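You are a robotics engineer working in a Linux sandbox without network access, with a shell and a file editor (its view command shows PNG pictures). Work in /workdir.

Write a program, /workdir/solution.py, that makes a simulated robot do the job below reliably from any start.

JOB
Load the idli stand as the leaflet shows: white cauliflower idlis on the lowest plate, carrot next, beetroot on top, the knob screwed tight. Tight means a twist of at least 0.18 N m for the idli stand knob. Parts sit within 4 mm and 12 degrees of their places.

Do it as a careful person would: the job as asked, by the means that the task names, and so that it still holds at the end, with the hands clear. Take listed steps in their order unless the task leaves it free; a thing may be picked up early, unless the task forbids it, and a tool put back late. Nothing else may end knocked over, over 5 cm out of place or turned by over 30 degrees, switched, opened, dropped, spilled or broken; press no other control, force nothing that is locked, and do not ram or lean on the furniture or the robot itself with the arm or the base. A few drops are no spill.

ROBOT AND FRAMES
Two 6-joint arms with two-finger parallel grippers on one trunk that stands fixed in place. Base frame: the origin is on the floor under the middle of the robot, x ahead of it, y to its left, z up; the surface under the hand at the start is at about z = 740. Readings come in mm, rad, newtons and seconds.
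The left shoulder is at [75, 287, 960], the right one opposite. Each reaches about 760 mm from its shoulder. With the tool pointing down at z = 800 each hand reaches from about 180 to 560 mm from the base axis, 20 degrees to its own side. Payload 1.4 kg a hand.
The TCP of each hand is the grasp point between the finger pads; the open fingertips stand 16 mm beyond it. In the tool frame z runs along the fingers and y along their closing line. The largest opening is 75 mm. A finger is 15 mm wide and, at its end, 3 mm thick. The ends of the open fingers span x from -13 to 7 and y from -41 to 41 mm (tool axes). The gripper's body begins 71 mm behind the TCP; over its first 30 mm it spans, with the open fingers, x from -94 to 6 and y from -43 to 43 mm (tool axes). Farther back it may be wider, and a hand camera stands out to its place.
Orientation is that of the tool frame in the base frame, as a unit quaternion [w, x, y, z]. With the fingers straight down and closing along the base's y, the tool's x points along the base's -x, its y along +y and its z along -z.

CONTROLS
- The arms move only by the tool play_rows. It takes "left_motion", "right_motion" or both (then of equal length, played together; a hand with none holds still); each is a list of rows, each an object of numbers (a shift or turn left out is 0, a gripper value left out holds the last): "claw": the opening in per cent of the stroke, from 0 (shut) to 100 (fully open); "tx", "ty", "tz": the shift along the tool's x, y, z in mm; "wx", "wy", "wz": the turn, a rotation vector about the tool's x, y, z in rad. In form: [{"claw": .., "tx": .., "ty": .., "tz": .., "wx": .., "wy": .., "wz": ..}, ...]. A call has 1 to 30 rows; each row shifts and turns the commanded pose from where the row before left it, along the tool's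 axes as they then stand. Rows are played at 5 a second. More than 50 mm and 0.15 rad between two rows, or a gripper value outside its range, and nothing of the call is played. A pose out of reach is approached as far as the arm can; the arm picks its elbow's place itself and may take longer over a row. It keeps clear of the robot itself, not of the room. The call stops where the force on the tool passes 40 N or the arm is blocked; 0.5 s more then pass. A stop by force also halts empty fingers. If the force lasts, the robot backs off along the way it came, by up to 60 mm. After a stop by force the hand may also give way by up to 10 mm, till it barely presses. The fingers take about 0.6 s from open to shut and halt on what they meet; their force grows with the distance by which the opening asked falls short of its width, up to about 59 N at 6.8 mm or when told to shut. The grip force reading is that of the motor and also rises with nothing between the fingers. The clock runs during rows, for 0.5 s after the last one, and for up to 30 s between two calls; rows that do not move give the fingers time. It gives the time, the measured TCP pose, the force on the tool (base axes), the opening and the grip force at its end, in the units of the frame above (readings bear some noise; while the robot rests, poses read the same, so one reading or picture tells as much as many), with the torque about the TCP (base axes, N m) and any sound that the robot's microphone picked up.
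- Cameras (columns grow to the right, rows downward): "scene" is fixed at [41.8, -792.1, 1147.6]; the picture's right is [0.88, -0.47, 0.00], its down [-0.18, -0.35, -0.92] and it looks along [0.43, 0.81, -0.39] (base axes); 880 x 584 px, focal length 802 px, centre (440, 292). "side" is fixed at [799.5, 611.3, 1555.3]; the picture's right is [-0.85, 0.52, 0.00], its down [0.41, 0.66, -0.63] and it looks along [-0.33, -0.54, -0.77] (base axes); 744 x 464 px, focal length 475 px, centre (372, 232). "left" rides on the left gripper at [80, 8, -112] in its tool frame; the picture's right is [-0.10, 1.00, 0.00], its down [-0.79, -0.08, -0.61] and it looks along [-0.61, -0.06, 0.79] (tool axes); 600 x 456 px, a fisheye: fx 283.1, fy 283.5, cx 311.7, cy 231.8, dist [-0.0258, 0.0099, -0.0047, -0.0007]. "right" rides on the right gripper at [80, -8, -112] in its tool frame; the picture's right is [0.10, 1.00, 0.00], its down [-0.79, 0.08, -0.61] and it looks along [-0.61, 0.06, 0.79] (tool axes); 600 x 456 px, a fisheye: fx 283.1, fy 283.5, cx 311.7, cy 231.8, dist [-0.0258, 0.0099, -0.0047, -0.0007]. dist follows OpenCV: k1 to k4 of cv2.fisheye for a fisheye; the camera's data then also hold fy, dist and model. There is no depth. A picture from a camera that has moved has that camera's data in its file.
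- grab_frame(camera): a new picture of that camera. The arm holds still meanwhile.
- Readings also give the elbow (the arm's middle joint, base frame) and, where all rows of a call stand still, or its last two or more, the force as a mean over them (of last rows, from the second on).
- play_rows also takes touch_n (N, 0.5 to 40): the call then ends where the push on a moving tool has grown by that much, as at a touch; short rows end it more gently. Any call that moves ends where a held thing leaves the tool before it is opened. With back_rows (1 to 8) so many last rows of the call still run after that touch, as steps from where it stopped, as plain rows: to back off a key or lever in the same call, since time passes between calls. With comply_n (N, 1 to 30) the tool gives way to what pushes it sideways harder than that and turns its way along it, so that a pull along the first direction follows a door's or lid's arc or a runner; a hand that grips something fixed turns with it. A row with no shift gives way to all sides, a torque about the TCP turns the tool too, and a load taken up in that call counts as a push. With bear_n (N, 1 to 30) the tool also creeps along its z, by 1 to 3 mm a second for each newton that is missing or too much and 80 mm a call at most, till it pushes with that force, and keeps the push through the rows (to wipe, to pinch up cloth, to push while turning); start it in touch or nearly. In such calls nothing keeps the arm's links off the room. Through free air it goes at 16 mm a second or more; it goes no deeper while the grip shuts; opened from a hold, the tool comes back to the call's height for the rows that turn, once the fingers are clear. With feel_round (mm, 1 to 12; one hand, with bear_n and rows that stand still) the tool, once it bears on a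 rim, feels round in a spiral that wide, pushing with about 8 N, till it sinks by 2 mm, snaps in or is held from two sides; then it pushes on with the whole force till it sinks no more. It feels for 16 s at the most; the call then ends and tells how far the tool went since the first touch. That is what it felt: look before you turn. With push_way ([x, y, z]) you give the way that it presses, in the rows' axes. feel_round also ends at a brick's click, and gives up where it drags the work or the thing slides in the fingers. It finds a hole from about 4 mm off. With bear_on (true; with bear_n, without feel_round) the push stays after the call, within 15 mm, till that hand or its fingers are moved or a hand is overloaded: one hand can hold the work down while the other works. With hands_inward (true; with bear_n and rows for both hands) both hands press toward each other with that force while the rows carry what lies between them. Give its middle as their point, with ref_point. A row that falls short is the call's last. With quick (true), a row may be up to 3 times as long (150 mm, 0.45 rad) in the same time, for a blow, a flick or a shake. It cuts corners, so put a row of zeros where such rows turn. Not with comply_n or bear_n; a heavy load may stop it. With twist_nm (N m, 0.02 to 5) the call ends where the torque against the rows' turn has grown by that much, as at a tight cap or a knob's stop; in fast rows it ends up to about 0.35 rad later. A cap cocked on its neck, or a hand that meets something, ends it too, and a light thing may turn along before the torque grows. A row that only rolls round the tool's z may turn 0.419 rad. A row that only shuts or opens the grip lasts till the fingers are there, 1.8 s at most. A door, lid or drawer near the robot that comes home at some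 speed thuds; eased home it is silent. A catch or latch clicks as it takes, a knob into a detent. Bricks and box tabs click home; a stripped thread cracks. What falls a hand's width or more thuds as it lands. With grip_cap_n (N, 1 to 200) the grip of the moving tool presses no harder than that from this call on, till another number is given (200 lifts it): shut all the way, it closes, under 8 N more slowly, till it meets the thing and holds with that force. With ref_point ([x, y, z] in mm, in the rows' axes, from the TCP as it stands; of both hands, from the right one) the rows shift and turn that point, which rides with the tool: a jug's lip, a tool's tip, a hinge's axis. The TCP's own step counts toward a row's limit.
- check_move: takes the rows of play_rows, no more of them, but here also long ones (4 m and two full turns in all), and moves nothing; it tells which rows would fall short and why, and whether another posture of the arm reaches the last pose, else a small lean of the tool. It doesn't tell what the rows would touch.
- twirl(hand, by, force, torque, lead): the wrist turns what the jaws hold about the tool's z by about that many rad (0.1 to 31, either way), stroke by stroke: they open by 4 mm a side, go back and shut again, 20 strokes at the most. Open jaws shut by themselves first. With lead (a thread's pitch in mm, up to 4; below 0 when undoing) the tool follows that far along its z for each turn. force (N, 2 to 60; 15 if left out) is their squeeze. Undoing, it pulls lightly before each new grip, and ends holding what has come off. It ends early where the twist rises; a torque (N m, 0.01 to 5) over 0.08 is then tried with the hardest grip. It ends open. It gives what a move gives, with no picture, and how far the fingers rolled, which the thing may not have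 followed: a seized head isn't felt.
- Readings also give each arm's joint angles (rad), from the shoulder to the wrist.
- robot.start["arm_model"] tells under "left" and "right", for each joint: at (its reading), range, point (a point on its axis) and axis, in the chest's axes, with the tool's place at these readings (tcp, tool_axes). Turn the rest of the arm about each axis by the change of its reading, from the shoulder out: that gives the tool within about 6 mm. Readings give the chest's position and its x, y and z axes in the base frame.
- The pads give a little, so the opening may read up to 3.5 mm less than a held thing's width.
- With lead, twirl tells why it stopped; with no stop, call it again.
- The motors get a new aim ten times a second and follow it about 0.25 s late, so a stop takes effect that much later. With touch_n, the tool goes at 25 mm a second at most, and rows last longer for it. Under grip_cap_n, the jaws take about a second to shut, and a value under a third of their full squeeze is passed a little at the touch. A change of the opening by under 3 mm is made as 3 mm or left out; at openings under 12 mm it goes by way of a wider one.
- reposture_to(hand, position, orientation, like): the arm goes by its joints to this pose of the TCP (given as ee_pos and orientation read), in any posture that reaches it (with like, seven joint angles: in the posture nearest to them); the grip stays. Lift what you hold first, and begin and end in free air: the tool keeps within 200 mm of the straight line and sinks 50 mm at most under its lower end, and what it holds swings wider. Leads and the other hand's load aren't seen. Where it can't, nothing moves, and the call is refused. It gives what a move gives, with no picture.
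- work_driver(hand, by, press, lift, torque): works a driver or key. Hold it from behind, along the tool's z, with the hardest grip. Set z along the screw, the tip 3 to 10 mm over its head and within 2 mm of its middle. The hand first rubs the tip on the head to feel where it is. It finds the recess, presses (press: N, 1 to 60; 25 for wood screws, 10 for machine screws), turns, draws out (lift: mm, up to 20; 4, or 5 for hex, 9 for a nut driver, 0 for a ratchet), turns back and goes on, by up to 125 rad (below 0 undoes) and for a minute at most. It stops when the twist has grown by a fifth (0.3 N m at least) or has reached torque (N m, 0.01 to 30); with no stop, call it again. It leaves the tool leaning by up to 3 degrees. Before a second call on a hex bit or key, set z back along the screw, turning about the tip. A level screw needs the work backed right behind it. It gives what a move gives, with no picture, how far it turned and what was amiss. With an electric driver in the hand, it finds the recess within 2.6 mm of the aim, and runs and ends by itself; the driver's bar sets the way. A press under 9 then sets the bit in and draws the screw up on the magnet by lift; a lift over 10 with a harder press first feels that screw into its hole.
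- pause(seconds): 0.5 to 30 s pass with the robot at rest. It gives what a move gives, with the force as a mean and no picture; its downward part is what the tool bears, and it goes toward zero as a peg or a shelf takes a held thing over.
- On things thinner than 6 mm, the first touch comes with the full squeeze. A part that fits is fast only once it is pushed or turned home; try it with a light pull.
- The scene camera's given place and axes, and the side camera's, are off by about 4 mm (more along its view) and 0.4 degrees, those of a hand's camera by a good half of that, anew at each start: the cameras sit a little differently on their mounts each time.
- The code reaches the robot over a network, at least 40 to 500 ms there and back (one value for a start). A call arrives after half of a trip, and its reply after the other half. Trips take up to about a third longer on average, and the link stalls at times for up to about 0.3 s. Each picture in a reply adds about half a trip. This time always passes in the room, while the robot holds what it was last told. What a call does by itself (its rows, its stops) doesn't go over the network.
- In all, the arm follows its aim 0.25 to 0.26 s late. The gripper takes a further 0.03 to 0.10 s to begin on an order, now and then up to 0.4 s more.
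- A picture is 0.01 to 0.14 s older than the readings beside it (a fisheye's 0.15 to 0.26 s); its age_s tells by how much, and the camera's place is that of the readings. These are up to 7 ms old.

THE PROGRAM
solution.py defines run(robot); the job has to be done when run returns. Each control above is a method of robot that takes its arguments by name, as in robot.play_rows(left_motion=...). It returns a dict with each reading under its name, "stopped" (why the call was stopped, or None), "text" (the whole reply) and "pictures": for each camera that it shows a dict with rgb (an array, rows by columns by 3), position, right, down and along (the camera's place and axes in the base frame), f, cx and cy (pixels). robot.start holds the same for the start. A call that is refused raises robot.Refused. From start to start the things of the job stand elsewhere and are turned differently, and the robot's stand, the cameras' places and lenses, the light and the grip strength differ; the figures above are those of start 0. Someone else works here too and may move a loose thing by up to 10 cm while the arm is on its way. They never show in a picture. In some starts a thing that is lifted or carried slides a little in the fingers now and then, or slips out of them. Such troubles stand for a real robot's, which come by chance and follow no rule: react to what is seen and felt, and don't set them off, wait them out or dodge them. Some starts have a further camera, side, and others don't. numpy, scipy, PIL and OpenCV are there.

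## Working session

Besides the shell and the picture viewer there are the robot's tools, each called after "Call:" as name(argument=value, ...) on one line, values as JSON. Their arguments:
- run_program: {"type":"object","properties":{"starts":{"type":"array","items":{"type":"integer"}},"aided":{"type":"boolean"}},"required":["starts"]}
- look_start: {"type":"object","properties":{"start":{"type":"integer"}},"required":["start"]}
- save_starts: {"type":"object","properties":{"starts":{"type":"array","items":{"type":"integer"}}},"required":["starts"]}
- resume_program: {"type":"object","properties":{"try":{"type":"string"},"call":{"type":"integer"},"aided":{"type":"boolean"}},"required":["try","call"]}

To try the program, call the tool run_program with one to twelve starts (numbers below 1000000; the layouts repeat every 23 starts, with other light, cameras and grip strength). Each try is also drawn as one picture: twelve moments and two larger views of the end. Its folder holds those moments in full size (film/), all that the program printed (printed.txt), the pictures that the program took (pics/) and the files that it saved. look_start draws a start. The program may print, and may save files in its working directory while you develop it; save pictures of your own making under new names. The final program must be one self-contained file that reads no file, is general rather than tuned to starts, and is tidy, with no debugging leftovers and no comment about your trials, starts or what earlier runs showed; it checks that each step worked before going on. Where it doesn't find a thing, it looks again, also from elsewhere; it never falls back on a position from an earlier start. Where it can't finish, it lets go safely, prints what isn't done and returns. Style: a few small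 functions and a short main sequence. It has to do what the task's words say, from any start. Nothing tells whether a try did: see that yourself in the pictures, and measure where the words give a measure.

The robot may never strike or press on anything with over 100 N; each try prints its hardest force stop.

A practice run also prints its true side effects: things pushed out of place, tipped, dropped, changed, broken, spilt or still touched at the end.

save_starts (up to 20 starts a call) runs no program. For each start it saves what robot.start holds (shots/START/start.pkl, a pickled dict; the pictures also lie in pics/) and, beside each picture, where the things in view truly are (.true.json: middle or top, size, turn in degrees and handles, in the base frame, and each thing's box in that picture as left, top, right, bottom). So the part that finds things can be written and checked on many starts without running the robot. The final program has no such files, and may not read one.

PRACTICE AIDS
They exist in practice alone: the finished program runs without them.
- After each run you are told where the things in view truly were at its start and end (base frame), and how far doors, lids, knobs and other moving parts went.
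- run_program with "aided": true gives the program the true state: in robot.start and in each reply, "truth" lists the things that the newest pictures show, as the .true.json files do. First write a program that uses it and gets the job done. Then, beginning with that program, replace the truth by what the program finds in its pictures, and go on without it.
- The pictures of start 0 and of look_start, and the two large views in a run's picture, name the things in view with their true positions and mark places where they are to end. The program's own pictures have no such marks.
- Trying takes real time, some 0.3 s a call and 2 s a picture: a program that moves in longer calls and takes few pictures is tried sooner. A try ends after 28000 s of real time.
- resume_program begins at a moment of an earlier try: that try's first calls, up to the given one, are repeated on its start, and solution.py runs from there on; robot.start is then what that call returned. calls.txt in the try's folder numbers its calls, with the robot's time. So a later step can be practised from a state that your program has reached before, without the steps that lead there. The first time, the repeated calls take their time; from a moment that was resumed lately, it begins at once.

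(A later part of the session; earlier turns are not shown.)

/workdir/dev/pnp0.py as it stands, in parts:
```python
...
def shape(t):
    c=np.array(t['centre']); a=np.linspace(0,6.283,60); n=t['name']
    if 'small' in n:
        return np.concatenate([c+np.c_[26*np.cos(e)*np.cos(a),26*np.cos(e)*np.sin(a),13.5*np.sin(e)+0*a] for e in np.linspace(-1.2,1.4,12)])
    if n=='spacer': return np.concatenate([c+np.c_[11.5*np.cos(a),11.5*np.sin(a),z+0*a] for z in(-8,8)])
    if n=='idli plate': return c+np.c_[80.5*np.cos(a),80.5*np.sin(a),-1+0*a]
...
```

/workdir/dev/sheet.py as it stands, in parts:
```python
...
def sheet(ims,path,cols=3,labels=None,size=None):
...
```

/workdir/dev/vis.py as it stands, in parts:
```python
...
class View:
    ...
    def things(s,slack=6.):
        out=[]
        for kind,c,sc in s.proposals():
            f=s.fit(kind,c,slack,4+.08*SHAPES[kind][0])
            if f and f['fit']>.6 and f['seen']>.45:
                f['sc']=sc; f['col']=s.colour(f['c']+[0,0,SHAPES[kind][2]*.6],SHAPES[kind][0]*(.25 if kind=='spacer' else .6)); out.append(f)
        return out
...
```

```bash
mkdir -p /workdir/src && cd /workdir/src && cat > a_head.py <<'E'
"""Load the idli stand: spacers, plates and idlis in the leaflet's order, then the knob.

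Lengths are in mm and angles in rad. The motors' readings are several degrees off, so all planning
is done in a map that the hand cameras build together with an estimate of each arm's errors.
"""
import cv2
import numpy as np
from scipy import ndimage
from scipy.spatial.transform import Rotation

TABLE = 740.0
UP = np.array([0.0, 0.0, 1.0])
DEG = np.pi / 180

# Outline of each kind of thing as it lies: radius, height, half thickness (0 for a flat ring).
SHAPES = {'plate': (79.8, 753.0, 0), 'foot': (62.8, 742.0, 0), 'idli': (25.7, 757.3, 13.4),
          'spacer': (11.6, 756.0, 0), 'knob': (16.5, 769.0, 4)}
TOPS = {'plate': 768.0, 'foot': 752.0, 'idli': 771.0, 'spacer': 756.0, 'knob': 772.0}
ROD_TOP = 911.0


class Trouble(Exception):
    """A step did not work."""


E
cat > b_kin.py <<'E'
# ---------------------------------------------------------------- geometry of the arms

LOW = np.array([-2.583, -1.536, 0.55, -1.536, 0.035, -2.059])
HIGH = np.array([3.019, 2.059, 3.054, 1.536, 3.107, 2.059])
UPPER_ARM, FOREARM, FOREARM_BEND, WRIST, HAND = 264.0, 252.25, 0.2402, 74.0, np.array([44.0, 0, 166.3])


def rot(axis, angle):
    """Turn about the x, y or z axis (0, 1, 2)."""
    i, j, R = (axis + 1) % 3, (axis + 2) % 3, np.eye(3)
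    R[i, i] = R[j, j] = np.cos(angle)
    R[j, i] = np.sin(angle)
    R[i, j] = -R[j, i]
    return R


def turn(vector):
    return cv2.Rodrigues(np.array(vector, float))[0]


def turn_of(R):
    return Rotation.from_matrix(R).as_rotvec()


def wrap(angle, period=2 * np.pi):
    return (angle + period / 2) % period - period / 2


def ring(n):
    angles = np.arange(n) * 2 * np.pi / n
    return np.c_[np.cos(angles), np.sin(angles), np.zeros(n)]


def apart(a, b):
    """Distance on the table."""
    return np.hypot(a[0] - b[0], a[1] - b[1])


def tool(heading, lean=0.0):
    """Fingers down, the camera's side toward heading and raised by lean."""
    return rot(2, heading) @ rot(1, -lean) @ np.diag([1.0, -1.0, -1.0])


def shoulder(side):
    return np.array([60.0, 300.0 * side, 960.0])


def forward(side, q):
    """The tool's place and axes, and the places of the joints between shoulder and hand."""
    R = rot(2, -side * q[0])
    joints = [shoulder(side) + 20 * R[:, 0]]
    for pitch, length in zip(np.cumsum(q[1:4]) - [0, FOREARM_BEND, 0], (UPPER_ARM, FOREARM, WRIST)):
        joints.append(joints[-1] + length * (R @ [np.sin(pitch), 0, np.cos(pitch)]))
    R = R @ rot(1, q[1:4].sum()) @ rot(0, -side * (q[4] - np.pi / 2)) @ rot(2, -side * q[5])
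    return joints[-1] + R @ HAND, R, joints


def inverse(side, p, R):
    """Joint angles for a pose of the tool; the elbow is stretched where it is too far."""
    w = p - R @ HAND - shoulder(side)
    azimuth = np.arctan2(w[1], w[0])
    M = rot(2, -azimuth) @ R
    pitch, yaw = np.arctan2(M[0, 2], M[2, 2]) % (2 * np.pi), -np.arcsin(np.clip(M[1, 2], -1, 1))
    N = (rot(1, pitch) @ rot(0, yaw)).T @ M
    r, h = np.hypot(w[0], w[1]) - 20 - WRIST * np.sin(pitch), w[2] - WRIST * np.cos(pitch)
    bend = np.arccos(np.clip((r * r + h * h - UPPER_ARM ** 2 - FOREARM ** 2) / (2 * UPPER_ARM * FOREARM), -1, 1))
    lift = np.arctan2(r, h) - np.arctan2(FOREARM * np.sin(bend), UPPER_ARM + FOREARM * np.cos(bend))
    elbow = bend + FOREARM_BEND
    return np.array([-side * azimuth, lift, elbow, pitch - lift - elbow, np.pi / 2 - side * yaw,
                     -side * np.arctan2(N[1, 0], N[0, 0])])


def leeway(q):
    """How far the joints are from their limits."""
    return min((q - LOW).min(), (HIGH - q).min())


def weight_torques(side, q):
    """Rough torque (N m) of the arm's own weight on its four middle joints."""
    p, R, joints = forward(side, q)
    masses = [(1.3, (joints[0] + joints[1]) / 2), (1.0, (joints[1] + joints[2]) / 2), (0.6, joints[3]),
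              (0.7, p - R @ [44, 0, 110])]
    swung = rot(2, -side * q[0])
    axes = [swung[:, 1]] * 3 + [-side * (swung @ rot(1, q[1:4].sum()))[:, 0]]
    moments = [sum(m * (c - joint) for m, c in masses[i:]) for i, joint in enumerate(joints)]
    return np.array([9.8e-3 * (m[0] * a[1] - m[1] * a[0]) for m, a in zip(moments, axes)])


E
cat > c_view.py <<'E'
# ---------------------------------------------------------------- pictures

class Sighting:
    """A thing's outline as fitted in one picture."""

    def __init__(self, kind, c, cov, quality, seen):
        self.kind, self.c, self.cov, self.quality, self.seen = kind, c, cov, quality, seen


class View:
    """A hand camera's picture, with the camera's place t and axes R in the map."""

    def __init__(self, picture, mount, gap):
        self.lens, (self.t, self.R) = picture, mount
        self.rgb = cv2.GaussianBlur(picture['rgb'].astype(np.float32), (0, 0), 0.6)
        self.free = self.beside_gripper(gap)
        red, green, blue = cv2.split(self.rgb)
        other = (2 * red + blue) / 3
        ratio = (cv2.GaussianBlur(other, (0, 0), 0.7) + 2) / (cv2.GaussianBlur(green, (0, 0), 0.7) + 2)
        table = (self.free > 0) & (ratio < 0.92) & (ratio > 0.6) & (blue > 0.62 * green) & (green > 45) & (red < green)
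        if table.sum() < 200:
            raise Trouble('the table is not in the picture')
        usual, self.level = np.median(ratio[table]), np.median(green[table])
        self.hue = ratio / usual - 1
        self.tint = (other - usual * green) / self.level
        self.grey = green / self.level
        dark = np.clip((0.45 - self.grey) / 0.1, 0, 1) * (self.hue > -0.08)
        self.solid = np.maximum(np.clip((self.hue - 0.04) / 0.08, 0, 1), dark).astype(np.float32)

    def project(self, points):
        X, lens = (np.asarray(points) - self.t) @ self.R, self.lens
        r = np.hypot(X[..., 0], X[..., 1]) + 1e-9
        angle = np.minimum(np.arctan2(r, X[..., 2]), 1.5)
        scale = angle * np.polyval([*lens['dist'][::-1], 1], angle * angle) / r
        return np.stack([lens['f'] * scale * X[..., 0] + lens['cx'], lens['fy'] * scale * X[..., 1] + lens['cy']], -1)

    @staticmethod
    def at(image, pixels):
        """The image's values at these pixels."""
        flat = np.asarray(pixels, np.float32).reshape(len(pixels), -1, 2)
        values = cv2.remap(image, flat[..., 0], flat[..., 1], cv2.INTER_LINEAR)
        return values.reshape(pixels.shape[:-1] + image.shape[2:])

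    def beside_gripper(self, gap):
        """1 where the picture shows the room, 0 on the gripper and the lens's dark border."""
        mask = np.zeros(self.rgb.shape[:2], np.uint8)
        finger = np.array([[7, 0, 16], [7, 3, 16], [7, 7, -5], [7, 29, -48], [7, 29, -64], [-90, 20, -64],
                           [-90, -1, -64], [-5, 0, 16]]) + [0, gap / 2, 0]
        body = [[7, y, -56] for y in np.linspace(-44, 44, 5)] + [[7, 44, -200], [7, -44, -200]]
        for part in (finger, finger * [1, -1, 1], body):
            cv2.fillPoly(mask, [np.int32(self.project(part))], 1)
        rows, columns = np.indices(mask.shape)
        mask[np.hypot(columns - self.lens['cx'], rows - self.lens['cy']) > 1.04 * self.lens['f']] = 1
        mask[[0, -1]] = mask[:, [0, -1]] = 1
        return 1 - cv2.dilate(mask, np.ones((7, 7), np.uint8)).astype(np.float32)

    def outline(self, kind, c):
        """Pixels on the outline of such a thing with its middle at c."""
        radius, _, half = SHAPES[kind]
        circle = ring(96 if radius > 40 else 40)
        if not half:
            return self.project(c + radius * circle)
        size = np.array([radius, radius, half])
        eye = (self.t - c) / size
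        distance = np.linalg.norm(eye)
        eye = eye / distance
        across = np.cross(eye, [0.3, 0.9, 0])
        across /= np.linalg.norm(across)
        rim = circle @ np.array([across, np.cross(eye, across), eye])
        return self.project(c + size * (eye / distance + np.sqrt(max(1 - distance ** -2, 0.01)) * rim))

    def edges(self, kind, c, reach):
        """Where the thing gives way to green near its expected outline: pixels, normals, found, in view."""
        pixels = self.outline(kind, c)
        along = np.roll(pixels, -1, 0) - np.roll(pixels, 1, 0)
        normals = np.c_[along[:, 1], -along[:, 0]] / (np.linalg.norm(along, axis=1)[:, None] + 1e-9)
        normals *= np.sign(np.sum(normals * (pixels - pixels.mean(0))))
        steps = np.arange(-reach - 3, reach + 3.01, 0.5)
        rays = pixels[:, None] + steps[:, None] * normals[:, None]
        value = self.at(-self.grey if kind == 'knob' else self.tint, rays)
        green, free = 1 - self.at(self.solid, rays), self.at(self.free, rays) > 0.5
        drop = value[:, 4:-8] + value[:, 5:-7] - value[:, 7:-5] - value[:, 8:-4]
        i, k = np.arange(len(rays)), np.argmax(drop * (0.05 + green[:, 12:]) * (1.05 - green[:, 3:-9]), 1)
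        for _ in range(2):
            k = np.clip(k, 1, drop.shape[1] - 2)
            k += np.argmax([drop[i, k - 1], drop[i, k], drop[i, k + 1]], 0) - 1
        k = np.clip(k, 1, drop.shape[1] - 2)
        before, peak, after = drop[i, k - 1], drop[i, k], drop[i, k + 1]
        offset = steps[k + 6] + 0.5 * np.clip(0.5 * (before - after) / np.minimum(before - 2 * peak + after, -1e-6), -1, 1)
        seen = free[:, len(steps) // 2]
        found = seen & free[i, k + 6] & (green[i, k + 12] > 0.4) & (peak > 0.03)
        return pixels + offset[:, None] * normals, normals, found, seen

    def fit(self, kind, guess, rough=6.0, slack=6.0):
        """Fit the outline from a guess that is about rough off on the table and slack in height."""
        c = np.array(guess, float)
        scale = self.lens['f'] / np.linalg.norm(c - self.t)
        for reach in (np.clip(round(rough * scale), 4, 16), 4, 3):
            pixels, normals, found, seen = self.edges(kind, c, reach)
            if found.mean() < 0.25:
                return None
            for tolerance in (reach / 2, reach / 4, 0.6, 0.6):
                errors = [np.sum((self.outline(kind, c + d) - pixels) * normals, 1) for d in 0.1 * np.eye(4, 3)]
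                error = errors.pop()
                J = 10 * (errors - error).T
                weights = found / (1 + (error / tolerance) ** 2) ** 2
                c -= np.linalg.solve(J.T @ (weights[:, None] * J) + np.diag([1e-3, 1e-3, slack ** -2]),
                                     J.T @ (weights * error) + UP * (c - guess) / slack ** 2)
            if np.linalg.norm(c - guess) > 3 * (rough + slack):
                return None
        good = found & (abs(error) < 1 + 0.01 * SHAPES[kind][0] * scale)
        if good.mean() < 0.25:
            return None
        J = np.c_[J, np.ones(len(J))][good]
        cov = np.linalg.inv(J.T @ J * 100 / len(good) + np.diag([1e-4, 1e-4, 1e-4, 0.4 ** -2]))[:3, :3]
        return Sighting(kind, c, cov + 0.2 ** 2 * np.eye(3), good.sum() / max(seen.sum(), 1), seen.mean())

    def inside(self, image, c, radius):
        """The image's median over a level disc, or None where the disc is mostly hidden."""
        pixels = self.project(c + np.concatenate([radius * k * ring(12) for k in (0.3, 0.65, 1)]))
        free = self.at(self.free, pixels) > 0.5
        return np.median(self.at(image, pixels)[free], 0) if free.mean() > 0.5 else None

    def colour(self, c, radius=15):
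        """'white', 'carrot', 'beetroot', 'dark', 'steel' or 'green' around c; None where hidden."""
        rgb = self.inside(self.rgb, c, radius)
        if rgb is None:
            return None
        red, green, blue = rgb / self.level
        if red > 1.5 * green and blue > 0.9 * green:
            return 'beetroot'
        if red > 1.15 * green and blue < 0.75 * green:
            return 'carrot'
        if self.inside(self.solid, c, radius) < 0.5:
            return 'green'
        return 'dark' if green < 0.6 else 'white'

    def guesses(self, step=2.5):
        """Places where a disc of some kind's size stands out from the green, the largest kinds first."""
        span = min(1.9 * (self.t[2] - TABLE), 480)
        line, height = np.arange(-span, span, step), 754.0
        grid = np.stack([*np.meshgrid(self.t[0] + line, self.t[1] + line), np.full((len(line),) * 2, height)], -1)
        pixels = self.project(grid)
        free = self.at(self.free, pixels)
        solid = self.at(self.solid, pixels) * free
        for kind, bands, least in (('plate', (0.5, 0.92, 1.06, 1.25), 0.5), ('foot', (0.4, 0.9, 1.08, 1.3), 0.5),
                                   ('idli', (0, 0.8, 1.2, 1.5), 0.5), ('knob', (0, 0.8, 1.3, 1.7), 0.5),
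                                   ('spacer', (0.55, 0.95, 1.3, 1.9), 0.3)):
            shrink = (self.t[2] - SHAPES[kind][1]) / (self.t[2] - height)
            radius = SHAPES[kind][0] / shrink / step
            n = int(radius * bands[3]) + 1
            distance = np.hypot(*np.mgrid[-n:n + 1, -n:n + 1]) / radius
            discs = [np.float32((distance >= a) & (distance <= b)) for a, b in (bands[:2], bands[2:])]
            shown, filled = ([cv2.filter2D(m, -1, d / d.sum(), borderType=0) for d in discs] for m in (free, solid))
            score = (filled[0] / (shown[0] + 0.02) - filled[1] / (shown[1] + 0.02)) * (np.minimum(*shown) > 0.35)
            for c in grid[(score > least) & (score == ndimage.maximum_filter(score, int(1.2 * radius) | 1))]:
                yield kind, self.t + (c - self.t) * shrink

    def sightings(self, expected, slack):
        """The things that show well, from the expected (kind, place) and from a search of the picture."""
        found = []
        for kind, guess in [*expected, *self.guesses()]:
            if any(apart(guess, s.c) < SHAPES[s.kind][0] for s in found) or apart(guess, self.t) > 2 * (self.t[2] - guess[2]):
                continue
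            s = self.fit(kind, guess, 4 + 0.08 * SHAPES[kind][0], slack)
            if s and s.quality > 0.7 and s.seen > 0.5 and abs(s.c[2] - guess[2]) < 2.5 * slack:
                s.colour = self.colour(s.c + UP * SHAPES[kind][2] * 0.6, 0.6 * SHAPES[kind][0])
                allowed = {'idli': ('white', 'carrot', 'beetroot'), 'knob': ('dark',)}.get(kind)
                if not allowed or s.colour in allowed:
                    found.append(s)
        return found


E
cat > d_map.py <<'E'
# ---------------------------------------------------------------- the map and the arms' errors

# An arm's errors: joint offsets, what is left of them near the present posture, bending under
# weight, shift and tilt of its mount, and shift and turn of its camera.
OFFSET, LOCAL, BENDING, SHIFT, TILT, CAMERA_SHIFT, CAMERA_TURN = map(
    slice, (0, 6, 12, 16, 19, 21, 24), (6, 12, 16, 19, 21, 24, 27))
USUAL_ERRORS = np.r_[np.zeros(12), 0.0008, 0.001, 0.005, 0.02, 0, 0, 0, 0, -0.018, np.zeros(6)]
ERROR_SPREAD = np.r_[0.01, 0.015, 0.015, 0.04, 0.04, 0.04, 0.0015, 0.0015, 0.0015, 0.004, 0.004, 0.004,
                     0.001, 0.002, 0.004, 0.015, 8, 5, 5, 0.008, 0.012, 2.5, 2.5, 3, 0.005, 0.005, 0.005]
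ERRORS = len(USUAL_ERRORS)


class Thing:
    """A thing in the map."""

    def __init__(self, world, kind, colour):
        self.world, self.kind, self.colour = world, kind, colour
        self.slot = np.arange(len(world.x), len(world.x) + 3)
        self.sightings, self.last_seen = 0, world.looks

    @property
    def c(self):
        return self.world.x[self.slot]


class World:
    """A Kalman filter over both arms' errors and the places of the things."""

    def __init__(self):
        self.x, self.P = np.tile(USUAL_ERRORS, 2), np.diag(np.tile(ERROR_SPREAD, 2) ** 2)
        self.things, self.looks = [], 0

    def all(self, kind, colour=None):
        return [t for t in self.things if t.kind == kind and colour in (None, t.colour) and t.sightings > 1]

    def add(self, kind, c, colour=None, spread=(60, 60, 0.5)):
        thing = Thing(self, kind, colour)
        self.x, self.P = np.r_[self.x, c], np.pad(self.P, (0, 3))
        self.P[thing.slot, thing.slot] = np.square(spread)
        self.things.append(thing)
        return thing

    def fade(self, slot, keep, spread):
        """Forget part of what is known about these states."""
        self.x[slot] *= keep
        self.P[slot] *= keep
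        self.P[:, slot] *= keep
        self.P[slot, slot] += (1 - keep ** 2) * spread ** 2

    def compare(self, pairs, arm, view, sway, blur):
        """For (thing, sighting) pairs: how they differ, how that depends on the state, and its noise."""
        H, noise = np.zeros((3 * len(pairs), len(self.x))), np.zeros((3 * len(pairs),) * 2)
        for i, (thing, s) in enumerate(pairs):
            rows = slice(3 * i, 3 * i + 3)
            H[rows, arm.slot] = -sway[:3] - np.cross(sway[3:].T, s.c - view.t).T
            H[rows, thing.slot] = np.eye(3)
            noise[rows, rows] = s.cov * blur ** 2
        return np.ravel([s.c - thing.c for thing, s in pairs]), H, noise

    def correct(self, difference, H, noise):
        gain = np.linalg.solve(H @ self.P @ H.T + noise, H @ self.P).T
        self.x = self.x + gain @ difference
        self.P = self.P - gain @ H @ self.P
        self.P = (self.P + self.P.T) / 2

    def match(self, sightings, compare):
        """Pair sightings with known things, and drop the pairs that disagree with the others."""
        def misfit(pairs):
            difference, H, noise = compare(pairs)
            W = np.linalg.inv(H @ self.P @ H.T + noise)
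            pull = (W @ difference).reshape(-1, 3)
            return [p @ np.linalg.solve(W[3 * i:3 * i + 3, 3 * i:3 * i + 3], p) for i, p in enumerate(pull)]
        pairs = []
        for s in sightings:
            near = [t for t in self.things if t.kind == s.kind and apart(t.c, s.c) < 70
                    and (s.kind != 'idli' or t.colour == s.colour) and all(t is not u for u, _ in pairs)]
            if near:
                pairs.append((min(near, key=lambda t: apart(t.c, s.c)), s))
        while pairs and max(misfits := misfit(pairs)) > 25:
            pairs.pop(np.argmax(misfits))
        return pairs

    def take_in(self, arm, view, blur):
        """Correct the map by a picture; with a blur above 1 only roughly."""
        view.t, view.R, sway = arm.camera()
        lift = sway[2] + np.cross(sway[3:].T, 150 * view.R[:, 2])[:, 2]
        slack = 4 + 2 * np.sqrt(lift @ self.P[np.ix_(arm.slot, arm.slot)] @ lift)
        sightings = view.sightings([(t.kind, t.c) for t in self.things], slack)

        def compare(pairs):
            return self.compare(pairs, arm, view, sway, blur)
        pairs = self.match(sightings, compare)
        for s in sightings:
            if s.quality > 0.8 and s.seen > 0.6 and all(s is not u for _, u in pairs):
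                height = SHAPES[s.kind][1]
                pair = self.add(s.kind, [*s.c[:2], height], s.colour), s
                pairs.append(pair)
        pairs = self.match([s for _, s in pairs], compare)
        if pairs:
            self.correct(*compare(pairs))
        for thing, s in pairs:
            thing.sightings += blur == 1
            thing.last_seen, thing.sighting = self.looks, s
        view.t, view.R, _ = arm.camera()
        self.prune(view)
        return pairs

    def prune(self, view):
        """Forget things where the picture shows bare green or another thing."""
        shown = [t for t in self.things if t.last_seen == self.looks]
        for thing in self.things[:]:
            radius = SHAPES[thing.kind][0]
            if thing not in shown:
                replaced = any(apart(t.c, thing.c) < 0.7 * (radius + SHAPES[t.kind][0]) for t in shown)
                cover = view.inside(view.solid, thing.c, 0.8 * radius)
                gone = cover is not None and cover < 0.1 and apart(thing.c, view.t) < view.t[2] - TABLE
                if replaced or gone:
                    self.things.remove(thing)


E
cat > e_arm.py <<'E'
# ---------------------------------------------------------------- moving an arm

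FRICTION = np.array([0.003, 0.008, 0.007, 0.007, 0.007, 0.006])  # how far each joint trails its aim
PLAY = 0.0033  # of the first joint's gear, either way


class Arm:
    """One arm. Poses are in the map; q is what the motors read and aim what they are told."""

    def __init__(self, robot, name, world):
        self.robot, self.name, self.world = robot, name, world
        self.side = 1 if name == 'left' else -1
        self.slot = np.arange(ERRORS) + (ERRORS if name == 'right' else 0)
        self.q, self.play, self.push = None, 0.0, np.zeros(6)
        p, R = self.note(robot.start)
        t, axes = self.camera_of(robot.start['pictures'][name])
        self.mount = R.T @ (t - p), R.T @ axes
        self.aim, self.q_looked = self.q, self.q

    @staticmethod
    def camera_of(picture):
        axes = Rotation.from_matrix(np.array([picture[k] for k in ('right', 'down', 'along')]).T).as_matrix()
        return np.array(picture['position']), axes

    def note(self, reply):
        """Take over the readings of a reply."""
        p = np.array(reply[self.name + '_ee_pos'])
        R = Rotation.from_quat(np.roll(reply[self.name + '_orientation'], -1)).as_matrix()
        self.gap, self.stopped, self.reply = reply[self.name + '_finger_gap'], reply['stopped'], reply
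        self.read(inverse(self.side, p, R))
        return p, R

    def read(self, q):
        if self.q is not None:
            self.play = np.clip(self.play + q[0] - self.q[0], -PLAY, PLAY)
        self.q = q

    def pose(self, q=None, errors=None):
        """Where the tool truly is when the motors read q."""
        e = self.world.x[self.slot] if errors is None else errors
        q = self.q if q is None else q
        true = q + e[OFFSET] + e[LOCAL]
        true[1:5] += e[BENDING] * weight_torques(self.side, q)
        true[0] -= np.clip(self.play + q[0] - self.q[0], -PLAY, PLAY)
        p, R, _ = forward(self.side, true)
        tilt, base = turn([*e[TILT], 0]), shoulder(self.side)
        return base + e[SHIFT] + tilt @ (p - base), tilt @ R

    def camera(self):
        """The camera's place and axes, and how both sway with each of the arm's errors."""
        def place(e):
            p, R = self.pose(errors=e)
            return p + R @ (self.mount[0] + e[CAMERA_SHIFT]), R @ turn(e[CAMERA_TURN]) @ self.mount[1]
        errors = self.world.x[self.slot]
        t, R = place(errors)
        sway = [np.r_[u - t, turn_of(S @ R.T)] for u, S in map(place, errors + np.diag(ERROR_SPREAD / 100))]
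        return t, R, np.array(sway).T * 100 / ERROR_SPREAD

    def solve(self, p, R, rounds=3):
        """What the motors have to read for the tool to be at this pose."""
        q = wanted = inverse(self.side, p, R)
        for _ in range(rounds):
            q = q + wanted - inverse(self.side, *self.pose(q))
        return q

    def look(self):
        """Take a picture and correct the map by it."""
        picture = self.robot.grab_frame(camera=self.name)['pictures'][self.name]
        t, R = self.camera_of(picture)
        R = R @ self.mount[1].T
        self.read(inverse(self.side, t - R @ self.mount[0], R))
        world, errors = self.world, self.world.x[self.slot]
        keep = 0.9 * np.exp(-np.linalg.norm(self.q - self.q_looked) / 1.0)
        world.fade(self.slot[LOCAL], keep, ERROR_SPREAD[LOCAL])
        self.q_looked, world.looks = self.q, world.looks + 1
        view = View(picture, (self.mount[0] + errors[CAMERA_SHIFT], turn(errors[CAMERA_TURN]) @ self.mount[1]), self.gap)
        doubt = np.sqrt(np.diag(world.P)[self.slot[OFFSET]]).max()
        for blur in (10, 4, 1) if doubt > 0.015 else (1,):
            view.pairs = world.take_in(self, view, blur)
        return view

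    def play_rows(self, aims, claw=None, **options):
        """Send the motors through these aims, a row for each."""
        for start in range(0, len(aims), 30):
            rows, (p, R, _) = [], forward(self.side, self.aim)
            for aim in aims[start:start + 30]:
                if leeway(aim) < 0:
                    raise Trouble('a pose is out of reach')
                next_p, next_R, _ = forward(self.side, aim)
                step = np.r_[R.T @ (next_p - p), turn_of(R.T @ next_R)]
                rows.append(dict(zip(('tx', 'ty', 'tz', 'wx', 'wy', 'wz'), step.tolist())))
                p, R = next_p, next_R
            if claw is not None:
                rows[0]['claw'] = claw
            self.note(self.robot.play_rows(**{self.name + '_motion': rows}, **options))
            self.aim = aim
            if self.stopped:
                self.aim = self.q + self.push
                return

    def follow(self, path, step=40.0, **options):
        """Go through these joint readings in rows no longer than step, allowing for the joints' friction."""
        aims, q, aim = [], self.q, self.aim
        for goal in path:
            push = np.clip(self.push + 10 * (goal - q), -FRICTION, FRICTION)
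            change = goal - q + push - self.push
            poses = [forward(self.side, aim + k * change) for k in np.linspace(0, 1, 5)]
            size = max(max(np.linalg.norm(b[0] - a[0]) / step, np.linalg.norm(turn_of(a[1].T @ b[1])) / 0.135)
                       for a, b in zip(poses, poses[1:]))
            aims += [aim + k * change for k in np.linspace(0, 1, int(4 * size) + 2)[1:]]
            q, aim, self.push = goal, aim + change, push
        self.play_rows(aims + aims[-1:], **options)

    def line(self, p, R, step=30.0, **options):
        """Move straight to p."""
        start = self.pose()[0]
        count = int(np.linalg.norm(p - start) / step) + 1
        self.follow([self.solve(start + (p - start) * k / count, R) for k in range(1, count + 1)], step + 8, **options)

    def settle(self, p, R, within=1.0):
        """Nudge the tool until it is at the pose."""
        for _ in range(6):
            at, axes = self.pose()
            if np.linalg.norm((at - p) * [1, 1, 0.6]) < within and np.linalg.norm(turn_of(axes.T @ R)) < 0.012 * within:
                return
            self.follow([self.solve(p, R)])

    def grip(self, opening, force=200):
        """Open or shut the fingers to this width."""
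        self.play_rows([self.aim], claw=float(np.clip(opening / 0.75, 0, 100)), grip_cap_n=force)


E
cat > /workdir/dev/build.py <<'E'
import glob
def build(): return ''.join(open(f).read() for f in sorted(glob.glob('/workdir/src/[a-z]_*.py')))
if __name__=='__main__': open('/workdir/dev/core.py','w').write(build())
E
cat > /workdir/dev/t_ekf.py <<'E'
import sys,time,pickle; sys.path.insert(0,'/workdir/dev')
from core import *; from sheet import sheet
np.set_printoptions(precision=1,suppress=True,linewidth=220)
def draw(v,W):
    m=v.lens['rgb'].copy()
    for t in W.things:
        if apart(t.c,v.t)>3*(v.t[2]-740): continue
        cv2.polylines(m,[np.int32(v.outline(t.kind,t.c)*16)],True,(255,0,0) if t.last_seen==W.looks else (0,0,255),1,cv2.LINE_AA,4)
    return m
def kind(n): return 'idli' if 'small' in n else 'plate' if 'plate' in n else 'foot' if 'foot' in n else n
def align(W,T):
    T=T['things'] if isinstance(T,dict) else T; A=[];B=[]
    for t in T:
        c=[u for u in W.things if u.kind==kind(t['name']) and apart(u.c,t['centre'])<35]
        if c: A.append(min(c,key=lambda u:apart(u.c,t['centre'])).c[:2]); B.append(t['centre'][:2])
    A,B=np.array(A),np.array(B); a,b=A-A.mean(0),B-B.mean(0); ang=np.arctan2(np.sum(a[:,0]*b[:,1]-a[:,1]*b[:,0]),np.sum(a*b)); R=rot(2,ang)[:2,:2]
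    return ang,B.mean(0)-R@A.mean(0),np.linalg.norm(a@R.T-b,axis=1),np.sum((a@R.T)*b)/np.sum(a*a)
if __name__=='__main__':
  run=sys.argv[1]
  class Rb:
    start=pickle.load(open(run+'/start.pkl','rb'))
    def grab_frame(s,camera): return {'pictures':{camera:s.pic}}
  rb=Rb(); W=World(); A={n:Arm(rb,n,W) for n in('left','right')}; ims=[]
  for e in pickle.load(open(run+'/log.pkl','rb')):
    a=A[e['arm']]; a.note(e['r'])
    if e['kind']=='pic' and e['cam']!='scene':
        rb.pic=e['pic']; p0,R0=a.pose(); t0=time.time(); n0=len(W.x); v=a.look(); p1,R1=a.pose()
        print(W.looks,a.name,e['tag'],p1,'corr',p1-p0,np.degrees(turn_of(R1@R0.T)),'pairs',len(v.pairs),'new',[t.kind for t in W.things if t.slot[0]>=n0],len(W.things),'%.2fs'%(time.time()-t0)); ims.append(draw(v,W))
  for t in W.things: print(t.kind,t.colour,t.c,t.sightings,end='; ')
  print(align(W,rb.start['truth']))
  for a in A.values(): e=W.x[a.slot]; print(np.degrees(e[OFFSET]),e[BENDING]*1e3,e[SHIFT],np.degrees(e[TILT]),e[CAMERA_SHIFT],np.degrees(e[CAMERA_TURN]))
  sheet(ims[::3][:12],'/workdir/tmp/a.png',4,size=(480,365))
E
cd /workdir; python3 dev/build.py; python3 dev/t_ekf.py runs/004_start0
```

```text
1 left rand [345.4 307.3 896.3] corr [ -6.4  -0.2 -10. ] [-0.1  2.   0.2] pairs 3 new ['plate', 'plate', 'foot'] 3 0.64s
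2 left rand [ 369.2   86.4 1006.4] corr [-5.8  7.5  3.7] [ 1.9  0.5 -0.4] pairs 12 new ['plate', 'idli', 'idli', 'idli', 'idli', 'idli', 'knob', 'spacer', 'idli'] 12 1.26s
3 left rand [348.6  83.3 988.7] corr [-1.3  1.  -1.4] [0.4 0.3 0.5] pairs 8 new ['spacer', 'spacer'] 14 0.37s
4 left rand [347.8 331.8 898.8] corr [ 0.8 -0.9 -0.7] [-0.4 -0.1  0.2] pairs 2 new [] 14 0.24s
5 left rand [383.6 304.3 888.3] corr [ 1.2  0.5 -1.4] [ 0.2 -0.1  0.4] pairs 4 new [] 14 0.19s
6 left rand [372.7 317.9 950. ] corr [ 0.8 -0.8 -2.3] [-0.2  0.1 -0.1] pairs 5 new [] 14 0.23s
7 left hyst [373.8 314.6 947.7] corr [ 0.7 -0.9 -0.4] [-0.1 -0.  -0.3] pairs 5 new [] 14 0.24s
8 left hyst [373.4 315.4 949.5] corr [ 0.6  1.7 -0.4] [ 0.2 -0.1  0.9] pairs 5 new [] 14 0.24s
9 left rand [373.  362.9 954.4] corr [ 0.3 -0.5  0.5] [-0.1 -0.2 -0.2] pairs 3 new [] 14 0.24s
10 left rand [374.9 344.9 939.1] corr [-0.7 -0.8 -0.1] [0.  0.2 0.2] pairs 4 new [] 14 0.28s
11 left rand [ 415.5  189.1 1004.5] corr [-0.3  1.   0.2] [0.3 0.1 0.1] pairs 12 new ['spacer'] 15 0.44s
12 left rand [324.7 233.5 897.1] corr [ 1.3 -0.8 -0.1] [-0.4 -0.2 -0. ] pairs 6 new [] 15 0.29s
13 left rand [301.3 313.5 930.2] corr [ 0.5  0.4 -1. ] [-0.1  0.1  0.4] pairs 3 new [] 15 0.20s
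14 left rand [324.2 281.8 836.2] corr [ 0.4 -0.6  0.7] [-0.2 -0.2 -0.3] pairs 4 new [] 15 0.22s
15 left hyst [322.3 281.5 829.8] corr [ 0.4 -0.4 -0.4] [ 0.1 -0.1 -0.2] pairs 4 new [] 15 0.24s
16 left hyst [322.  282.3 831. ] corr [ 0.2  0.9 -0. ] [ 0.1 -0.1  0.8] pairs 4 new [] 15 0.22s
17 left rand [377.4 319.9 950.8] corr [-0.1 -0.5 -1.1] [-0.2  0.3  0.1] pairs 4 new [] 15 0.24s
18 left rand [364.7 224.6 837.1] corr [ 0.2 -0.7 -0.3] [ 0.  -0.2 -0.3] pairs 2 new [] 15 0.36s
19 left rand [375.2  41.8 970.1] corr [-0.   1.6  0.1] [0.2 0.1 0.2] pairs 15 new ['idli', 'idli', 'idli'] 18 0.41s
20 left rand [267.9 220.8 872. ] corr [ 1.9 -1.  -0.8] [-0.2 -0.5  0.3] pairs 4 new [] 18 0.23s
21 left rand [265.9 274.  933.7] corr [ 0.9  0.2 -1.1] [-0.1  0.2  0.2] pairs 4 new [] 18 0.26s
22 left rand [340.2 251.9 852.7] corr [0.7 0.  1.9] [ 0.  -0.1  0.1] pairs 4 new [] 18 0.16s
23 left hyst [336.5 252.2 846.4] corr [-0.2 -0.4  0.1] [0.1 0.1 0. ] pairs 4 new [] 18 0.15s
24 left hyst [335.6 252.4 848.8] corr [1.  1.8 0.1] [ 0.3 -0.1  0.7] pairs 4 new [] 18 0.14s
25 left rand [415.  341.3 936.1] corr [-1.6 -1.  -0.9] [-0.5  0.4 -0. ] pairs 2 new [] 18 0.29s
26 left rand [260.5  -0.4 980.5] corr [ 0.9 -0.6 -1.7] [ 0.1 -0.1 -0.2] pairs 14 new ['idli'] 19 0.47s
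27 left rand [314.6  94.4 995.1] corr [ 0.5  0.2 -1. ] [ 0.3 -0.3  0. ] pairs 11 new [] 19 0.53s
28 left rand [343.2 233.  893.9] corr [1.1 0.  0.5] [-0.1 -0.2  0.3] pairs 3 new [] 19 0.23s
29 left rand [330.  201.1 903. ] corr [ 0.1 -0.5  0.2] [ 0.  -0.1 -0.3] pairs 9 new [] 19 0.46s
30 left rand [339.4 100.4 987.5] corr [ 0.5  1.  -0.6] [ 0.4 -0.1  0.3] pairs 10 new [] 19 0.46s
31 left hyst [339.6  99.3 983.9] corr [-0.2 -0.1 -0.5] [ 0.  -0.1  0.1] pairs 10 new [] 19 0.45s
32 left hyst [340.  100.5 988.2] corr [ 1.3  0.9 -0. ] [ 0.  -0.4  0.5] pairs 11 new [] 19 0.48s
33 right rand [303.2 -96.3 922.5] corr [-5.7 -0.5 -6.4] [-0.7  2.2 -1.6] pairs 13 new ['knob', 'spacer'] 20 1.58s
34 right rand [ 344.7 -132.9  984. ] corr [-3.3  1.6 -0.5] [ 0.2  0.3 -0.2] pairs 18 new [] 19 1.49s
35 right rand [ 337.7 -182.6  857.8] corr [ 0.5 -1.1 -0.3] [-0.1 -0.2 -0.2] pairs 10 new [] 19 0.31s
36 right rand [ 308.5 -226.6  961.4] corr [-1.2 -0.5 -1.9] [ 0.1  0.  -0.1] pairs 16 new ['idli'] 20 0.49s
37 right rand [ 268.1 -123.2  883.2] corr [-0.3 -0.6 -0.4] [-0.2 -0.1  0.4] pairs 10 new [] 20 0.34s
38 right rand [264.9  -3.7 964.1] corr [-0.  -1.4 -1.2] [-0.2  0.2 -0.3] pairs 17 new [] 20 0.49s
39 right hyst [263.8  -0.8 958.8] corr [-0.7  0.7 -0.4] [-0.   0.1  0.3] pairs 16 new [] 20 0.51s
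40 right hyst [264.2  -6.3 961. ] corr [ 1.9 -1.7 -0.1] [-0.1 -0.2 -0.4] pairs 17 new [] 20 0.50s
41 right rand [ 439.9 -116.1 1004.1] corr [-1.   1.9  1.5] [ 0.5 -0.2  0.4] pairs 15 new ['idli'] 21 0.38s
42 right rand [ 354.7 -279.3  891.7] corr [0.7 1.5 0.4] [ 0.2 -0.1  0. ] pairs 16 new [] 21 0.50s
43 right rand [357.  -41.3 980. ] corr [ 0.2 -1.6 -0.6] [-0.3 -0.   0.2] pairs 10 new [] 21 0.29s
44 right rand [297.2 -32.5 970. ] corr [-0.4 -0.2 -0.4] [-0.1  0.1  0.2] pairs 12 new [] 21 0.39s
45 right rand [289.1 -86.2 926.7] corr [ 1.2 -0.6 -0.4] [-0.1 -0.2 -0. ] pairs 7 new [] 21 0.32s
46 right rand [325.5 -78.6 976.1] corr [-0.2  0.2 -0.2] [0. 0. 0.] pairs 19 new [] 21 0.56s
47 right hyst [327.2 -79.9 972.4] corr [ 0.1 -0.1 -0.1] [-0.  -0.   0.1] pairs 19 new [] 21 0.52s
48 right hyst [327.4 -83.2 975.3] corr [ 0.7 -0.8  0.4] [ 0.  -0.1 -0.2] pairs 19 new [] 21 0.51s
49 right rand [ 308.  -231.8  981.9] corr [ 0.8  1.1 -0.4] [ 0.1 -0.1  0.2] pairs 12 new [] 21 0.40s
50 right rand [ 321.5 -259.   890. ] corr [0.1 0.  0.6] [ 0.  -0.1 -0. ] pairs 11 new [] 21 0.39s
51 right rand [ 413.9 -254.1  857.7] corr [-0.4  0.8 -0.4] [-0.   0.1  0.4] pairs 9 new [] 21 0.42s
52 right rand [ 282.8 -204.8  961.5] corr [ 2.2 -0.3  0.4] [ 0.1 -0.5  0.1] pairs 13 new [] 21 0.46s
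53 right rand [326.  -39.5 998.5] corr [-0.6 -1.2 -0.9] [-0.4  0.1 -0.2] pairs 19 new [] 21 0.55s
54 right rand [ 283.7 -289.6  929.8] corr [1.  0.4 0.5] [ 0.1 -0.3 -0.1] pairs 13 new [] 21 0.36s
55 right hyst [ 283.2 -288.1  926.3] corr [-0.3  1.3 -0.1] [ 0.3 -0.1  0.5] pairs 12 new [] 21 0.39s
56 right hyst [ 282.1 -288.1  926.9] corr [ 1.3 -1.5 -0.2] [-0.1 -0.2 -0.6] pairs 12 new [] 21 0.40s
57 right rand [ 276.8 -173.1  871.4] corr [-0.8  0.2  0. ] [-0.  -0.1  0.6] pairs 7 new [] 21 0.42s
58 right rand [324.6 -13.3 997.9] corr [-0.  -0.5  0.1] [-0.1 -0.1 -0.2] pairs 9 new [] 21 0.34s
59 right rand [396.3 -49.7 982.9] corr [-0.1 -1.  -0.1] [-0.2 -0.  -0. ] pairs 7 new [] 21 0.35s
60 right rand [ 337.2 -317.2  886.4] corr [0.  0.3 0. ] [ 0.1 -0.  -0.1] pairs 13 new [] 21 0.58s
61 right rand [ 325.9 -280.4  841.3] corr [-0.1  0.9  0.6] [ 0.3 -0.   0. ] pairs 11 new [] 21 0.29s
62 right rand [ 352.6 -205.7  846.6] corr [0.1 0.1 0.2] [ 0.  -0.2  0.1] pairs 8 new [] 21 0.36s
63 right hyst [ 348.  -202.6  840.8] corr [-0.5  1.5  0.1] [ 0.2 -0.   0.4] pairs 7 new [] 21 0.36s
64 right hyst [ 351.4 -204.   846.6] corr [ 2.1 -1.7 -0.1] [-0.2 -0.4 -0.5] pairs 8 new ['foot'] 21 0.35s
plate white [312.9 229.4 754.4] 39; plate white [400.6 388.  753.7] 33; plate white [503.  237.3 753. ] 37; idli carrot [ 405.  -291.8  757.5] 26; idli white [ 402.5 -217.7  757.3] 34; idli white [ 326.7 -146.5  757.7] 37; idli beetroot [ 399.8 -143.9  757.5] 40; idli carrot [ 472.7 -140.9  757. ] 33; knob dark [350.1  20.7 767.5] 17; spacer dark [341.6 -58.5 754.8] 32; idli beetroot [ 475.4 -215.   757.1] 23; spacer dark [272.5  27.3 755.8] 37; spacer dark [ 227.9 -198.2  755.7] 30; idli white [ 407.9 -365.6  757.5] 18; idli white [ 478.  -289.2  757. ] 20; idli carrot [ 329.4 -220.6  757.9] 29; idli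 beetroot [ 332.1 -294.6  757.9] 23; spacer dark [270.2 -20.7 755.7] 19; idli carrot [ 335.1 -368.4  758.1] 14; idli beetroot [ 480.8 -362.8  757.4] 8; foot white [466.7  22.6 741.6] 1; (np.float64(-0.011053537594808507), array([14.6, -4.6]), array([1.8, 2.5, 3.8, 0.8, 1.3, 3.4, 2.5, 2. , 4.2, 1.3, 3.4, 2.2, 1.2, 1. , 6.1, 2.2]), np.float64(1.0120217574807693))
[-0.4 -0.3  0.4  2.6  1.   0. ] [ 1.6  4.2  4.3 28.3] [ 0.2 -1.3 -3.9] [-0.1 -0.8] [-2.   0.1 -3.2] [-0.  -0.3 -0. ]
[ 0.8 -0.2  0.7  1.3 -1.   2.9] [ 1.3  3.5  5.5 22.1] [ 2.4  0.1 -4.3] [ 0.1 -0.9] [-2.4  2.1 -1.7] [-0.1 -0.3 -0. ]
```

```bash
cd /workdir; cat > dev/t_cal.py <<'E'
import sys,time,pickle; sys.path.insert(0,'/workdir/dev')
import core; from core import *; from t_ekf import kind,draw
np.set_printoptions(precision=2,suppress=True,linewidth=220)
def go(run):
  class Rb:
    start=pickle.load(open(run+'/start.pkl','rb'))
    def grab_frame(s,camera): return {'pictures':{camera:s.pic}}
  rb=Rb(); W=World(); A={n:Arm(rb,n,W) for n in('left','right')}; out=[]; corr=[]
  T=rb.start['truth']; T=T['things'] if isinstance(T,dict) else T; L=pickle.load(open(run+'/log.pkl','rb')); known=[]
  for t in T:
    k=kind(t['name']); col={'cauliflower':'white'}.get(t['name'].split()[1],t['name'].split()[1]) if k=='idli' else None
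    known.append(W.add(k,[*t['centre'][:2],SHAPES[k][1]],col,(.3,.3,.15)))
  W.prune=lambda v:None
  for e in L:
    a=A[e['arm']]; a.note(e['r'])
    if e['kind']=='pic' and e['cam']!='scene':
        rb.pic=e['pic']; p0,R0=a.pose(); v=a.look(); p1,R1=a.pose(); corr.append(np.r_[p1-p0,np.degrees(turn_of(R1@R0.T)),e['tag']=='hyst',len(v.pairs)])
        for t,s in v.pairs:
            d=s.c-v.t; r=np.linalg.norm(d); out.append((t.kind,r,(s.c-t.c)@d/r,d[2]/r,(s.c-t.c)[2]-((s.c-t.c)@d/r)*d[2]/r,np.sqrt(d@s.cov@d)/r))
  for a in A.values(): e=W.x[a.slot]; print(np.degrees(e[OFFSET]),e[BENDING]*1e3,e[SHIFT],np.degrees(e[TILT]),e[CAMERA_SHIFT],np.degrees(e[CAMERA_TURN]))
  print('z',{k:np.mean([t.c[2] for t in W.things if t.kind==k]).round(1) for k in SHAPES})
  return out,corr
if __name__=='__main__':
  exec(sys.argv[1]); O=[];C=[]
  for run in sys.argv[2:]:
    o,c=go(run); O+=o; C+=c[4:32]+c[36:]
  C=np.array(C); print('corr rand',np.sqrt(np.mean(C[C[:,6]==0]**2,0)),'hyst',np.sqrt(np.mean(C[C[:,6]==1]**2,0)))
  for k in SHAPES:
    X=np.array([o[1:] for o in O if o[0]==k]); r,dr,cz,dz,sd=X.T
    print(k,len(X),'range err % by range',[(int(np.median(r[m])),round(100*np.median((dr/r)[m]),2)) for m in np.array_split(np.argsort(r),4)],'by elev',[(round(np.median(cz[m]),2),round(100*np.median((dr/r)[m]),2),round(np.median(dz[m]/np.maximum(1-cz[m]**2,.05)),2)) for m in np.array_split(np.argsort(cz),3)],'norm',np.std(dr/sd).round(2))
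E
sed -i "s/'plate': (79.8, 753.0, 0), 'foot': (62.8, 742.0, 0), 'idli': (25.7, 757.3, 13.4)/'plate': (81.0, 754.0, 0), 'foot': (61.3, 742.5, 0), 'idli': (26.3, 757.4, 13.6)/; s/'spacer': (11.6, 756.0, 0), 'knob': (16.5, 769.0, 4)/'spacer': (11.4, 755.0, 0), 'knob': (16.5, 768.0, 4)/" src/a_head.py; python3 dev/build.py; time python3 dev/t_cal.py pass runs/004_start{0,1,2} | sed 's/np.float64//g'
```

```text
[ 0.09  0.53  0.19  2.85  0.96 -0.11] [ 0.9   1.76  4.16 25.22] [13.78 -3.4  -3.07] [-0.03 -1.12] [-1.28 -0.16 -4.09] [-0.11 -0.24  0.01]
[ 0.12  0.67  0.69  1.31 -0.91  2.84] [ 0.74  1.32  6.24 27.24] [ 9.47 -6.37 -1.61] [ 0.13 -1.34] [-1.24  2.31 -0.61] [-0.06 -0.31 -0.02]
z {'plate': (754.0), 'foot': (742.5), 'idli': (757.5), 'spacer': (755.0), 'knob': (767.7)}
[-0.5   0.19 -0.01  6.04 -1.14  1.13] [ 0.56 -0.31  4.84 26.3 ] [23.8  -0.43 -6.95] [ 0.22 -0.47] [-1.12  1.15 -2.36] [-0.08 -0.04 -0.04]
[ 0.21  0.29 -0.14 -1.99  0.6   2.84] [ 0.98  0.53  4.07 28.96] [-8.44 -2.55 -0.73] [ 0.21 -0.73] [-0.65 -0.74 -0.93] [-0.16  0.05  0.07]
z {'plate': (754.0), 'foot': (742.6), 'idli': (757.5), 'spacer': (755.1), 'knob': (768.0)}
[ 0.26  0.85  0.13 -0.31  0.67 -2.03] [ 0.8   0.84  3.95 25.83] [ 0.83 -2.38 -0.94] [-0.05 -1.29] [ 2.93  0.33 -7.38] [ 0.1  -0.04  0.03]
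[ 0.57  0.52 -0.01 -0.78  1.88  2.16] [ 0.68  1.13  5.91 29.29] [-2.31  0.27 -1.9 ] [ 0.08 -1.11] [-1.05  1.52 -3.26] [-0.18  0.08 -0.  ]
z {'plate': (753.9), 'foot': (742.5), 'idli': (757.5), 'spacer': (755.0), 'knob': (767.7)}
corr rand [0.65 0.57 0.63 0.15 0.13 0.18 0.   9.67] hyst [0.92 1.28 0.38 0.18 0.14 0.42 1.   9.61]
plate 315 range err % by range [(277, (-0.18)), (349, (-0.24)), (420, (-0.38)), (580, (-0.19))] by elev [((-0.91), (-0.2), (-0.05)), ((-0.74), (-0.32), (-0.14)), ((-0.56), (-0.2), (-0.1))] norm 0.46
foot 103 range err % by range [(377, (0.34)), (411, (0.2)), (426, (0.12)), (475, (0.33))] by elev [((-0.85), (0.28), (0.37)), ((-0.76), (0.19), (0.07)), ((-0.6), (0.23), (0.31))] norm 0.3
idli 830 range err % by range [(275, (-0.45)), (351, (-0.33)), (411, (-0.13)), (512, (0.12))] by elev [((-0.91), (-0.34), (-0.13)), ((-0.79), (-0.27), (-0.06)), ((-0.64), (0.05), (0.54))] norm 0.28
spacer 362 range err % by range [(299, (0.94)), (363, (0.52)), (420, (-0.09)), (502, (-0.27))] by elev [((-0.94), (0.71), (0.25)), ((-0.81), (0.07), (0.06)), ((-0.58), (-0.15), (0.16))] norm 0.17
knob 39 range err % by range [(297, (-1.14)), (337, (-0.58)), (363, (-0.7)), (384, (-0.52))] by elev [((-0.97), (-0.91), (0.5)), ((-0.93), (-0.8), (0.75)), ((-0.88), (-0.52), (1.32))] norm 0.29
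real	1m12.203s
user	1m33.986s
sys	0m0.855s
```

```bash
cd /workdir; python3 - <<'E'
import re
s=open('src/e_arm.py').read()
s=s.replace("PLAY = 0.0033  # of the first joint's gear, either way","PLAY = np.array([0.0033, 0, 0, 0, 0, 0.005])  # of the gears that no weight holds to one side")
s=s.replace("self.q, self.play, self.push = None, 0.0, np.zeros(6)","self.q, self.play, self.push = None, np.zeros(6), np.zeros(6)")
s=s.replace("np.clip(self.play + q[0] - self.q[0], -PLAY, PLAY)\n        self.q = q","np.clip(self.play + q - self.q, -PLAY, PLAY)\n        self.q = q")
s=s.replace("""        true = q + e[OFFSET] + e[LOCAL]
""","""        true = q + e[OFFSET] + e[LOCAL] - np.clip(self.play + q - self.q, -PLAY, PLAY)
""").replace("        true[0] -= np.clip(self.play + q[0] - self.q[0], -PLAY, PLAY)\n","")
open('src/e_arm.py','w').write(s)
s=open('src/d_map.py').read()
s=s.replace("USUAL_ERRORS = np.r_[np.zeros(12), 0.0008, 0.001, 0.005, 0.02, 0, 0, 0, 0, -0.018, np.zeros(6)]","USUAL_ERRORS = np.r_[0, 0.008, np.zeros(10), 0.0008, 0.001, 0.005, 0.027, 0, 0, -2, 0, -0.018, 0, 0, -2, np.zeros(3)]")
s=s.replace("np.r_[0.01, 0.015, 0.015, 0.04, 0.04, 0.04, 0.0015, 0.0015, 0.0015, 0.004, 0.004, 0.004,\n                     0.001, 0.002, 0.004, 0.015, 8, 5, 5, 0.008, 0.012, 2.5, 2.5, 3, 0.005, 0.005, 0.005]","np.r_[0.008, 0.01, 0.01, 0.05, 0.04, 0.04, 0.0015, 0.001, 0.001, 0.003, 0.003, 0.004,\n                     0.0005, 0.001, 0.003, 0.008, 12, 7, 5, 0.005, 0.008, 2.5, 2.5, 3, 0.004, 0.004, 0.004]")
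open('src/d_map.py','w').write(s)
s=open('src/a_head.py').read()
s=s.replace("(81.0, 754.0, 0)","(81.2, 754.0, 0)").replace("(61.3, 742.5, 0)","(61.2, 742.5, 0)").replace("(26.3, 757.4, 13.6)","(26.4, 757.4, 13.6)").replace("(11.4, 755.0, 0)","(11.3, 755.0, 0)").replace("(16.5, 768.0, 4)","(16.7, 767.5, 4)")
open('src/a_head.py','w').write(s)
E
python3 dev/build.py; export OMP_NUM_THREADS=1 OPENBLAS_NUM_THREADS=1
(for p in "0.0033,0,0,0,0,0.005" "0.004,0,0,0,0,0.008" ; do echo $p; python3 dev/t_cal.py "core.PLAY=np.array([$p])" runs/004_start{0,1,2} | grep corr; done) > tmp/o1 &
(for p in "0.0045,0,0,0,0,0.005" "0.0033,0,0,0,0.002,0.005" ; do echo $p; python3 dev/t_cal.py "core.PLAY=np.array([$p])" runs/004_start{0,1,2} | grep corr; done) > tmp/o2; wait; cat tmp/o1 tmp/o2
```

```text
0.0033,0,0,0,0,0.005
corr rand [0.59 0.57 0.52 0.15 0.13 0.39 0.   9.71] hyst [0.93 1.29 0.35 0.18 0.15 0.3  1.   9.67]
0.004,0,0,0,0,0.008
corr rand [0.72 0.67 0.56 0.18 0.16 0.65 0.   9.71] hyst [0.99 1.41 0.38 0.2  0.16 0.33 1.   9.66]
0.0045,0,0,0,0,0.005
corr rand [0.68 0.7  0.58 0.16 0.13 0.46 0.   9.68] hyst [1.03 1.46 0.39 0.2  0.15 0.35 1.   9.66]
0.0033,0,0,0,0.002,0.005
corr rand [0.6  0.48 0.5  0.13 0.13 0.38 0.   9.75] hyst [0.82 1.11 0.36 0.14 0.13 0.3  1.   9.72]
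```

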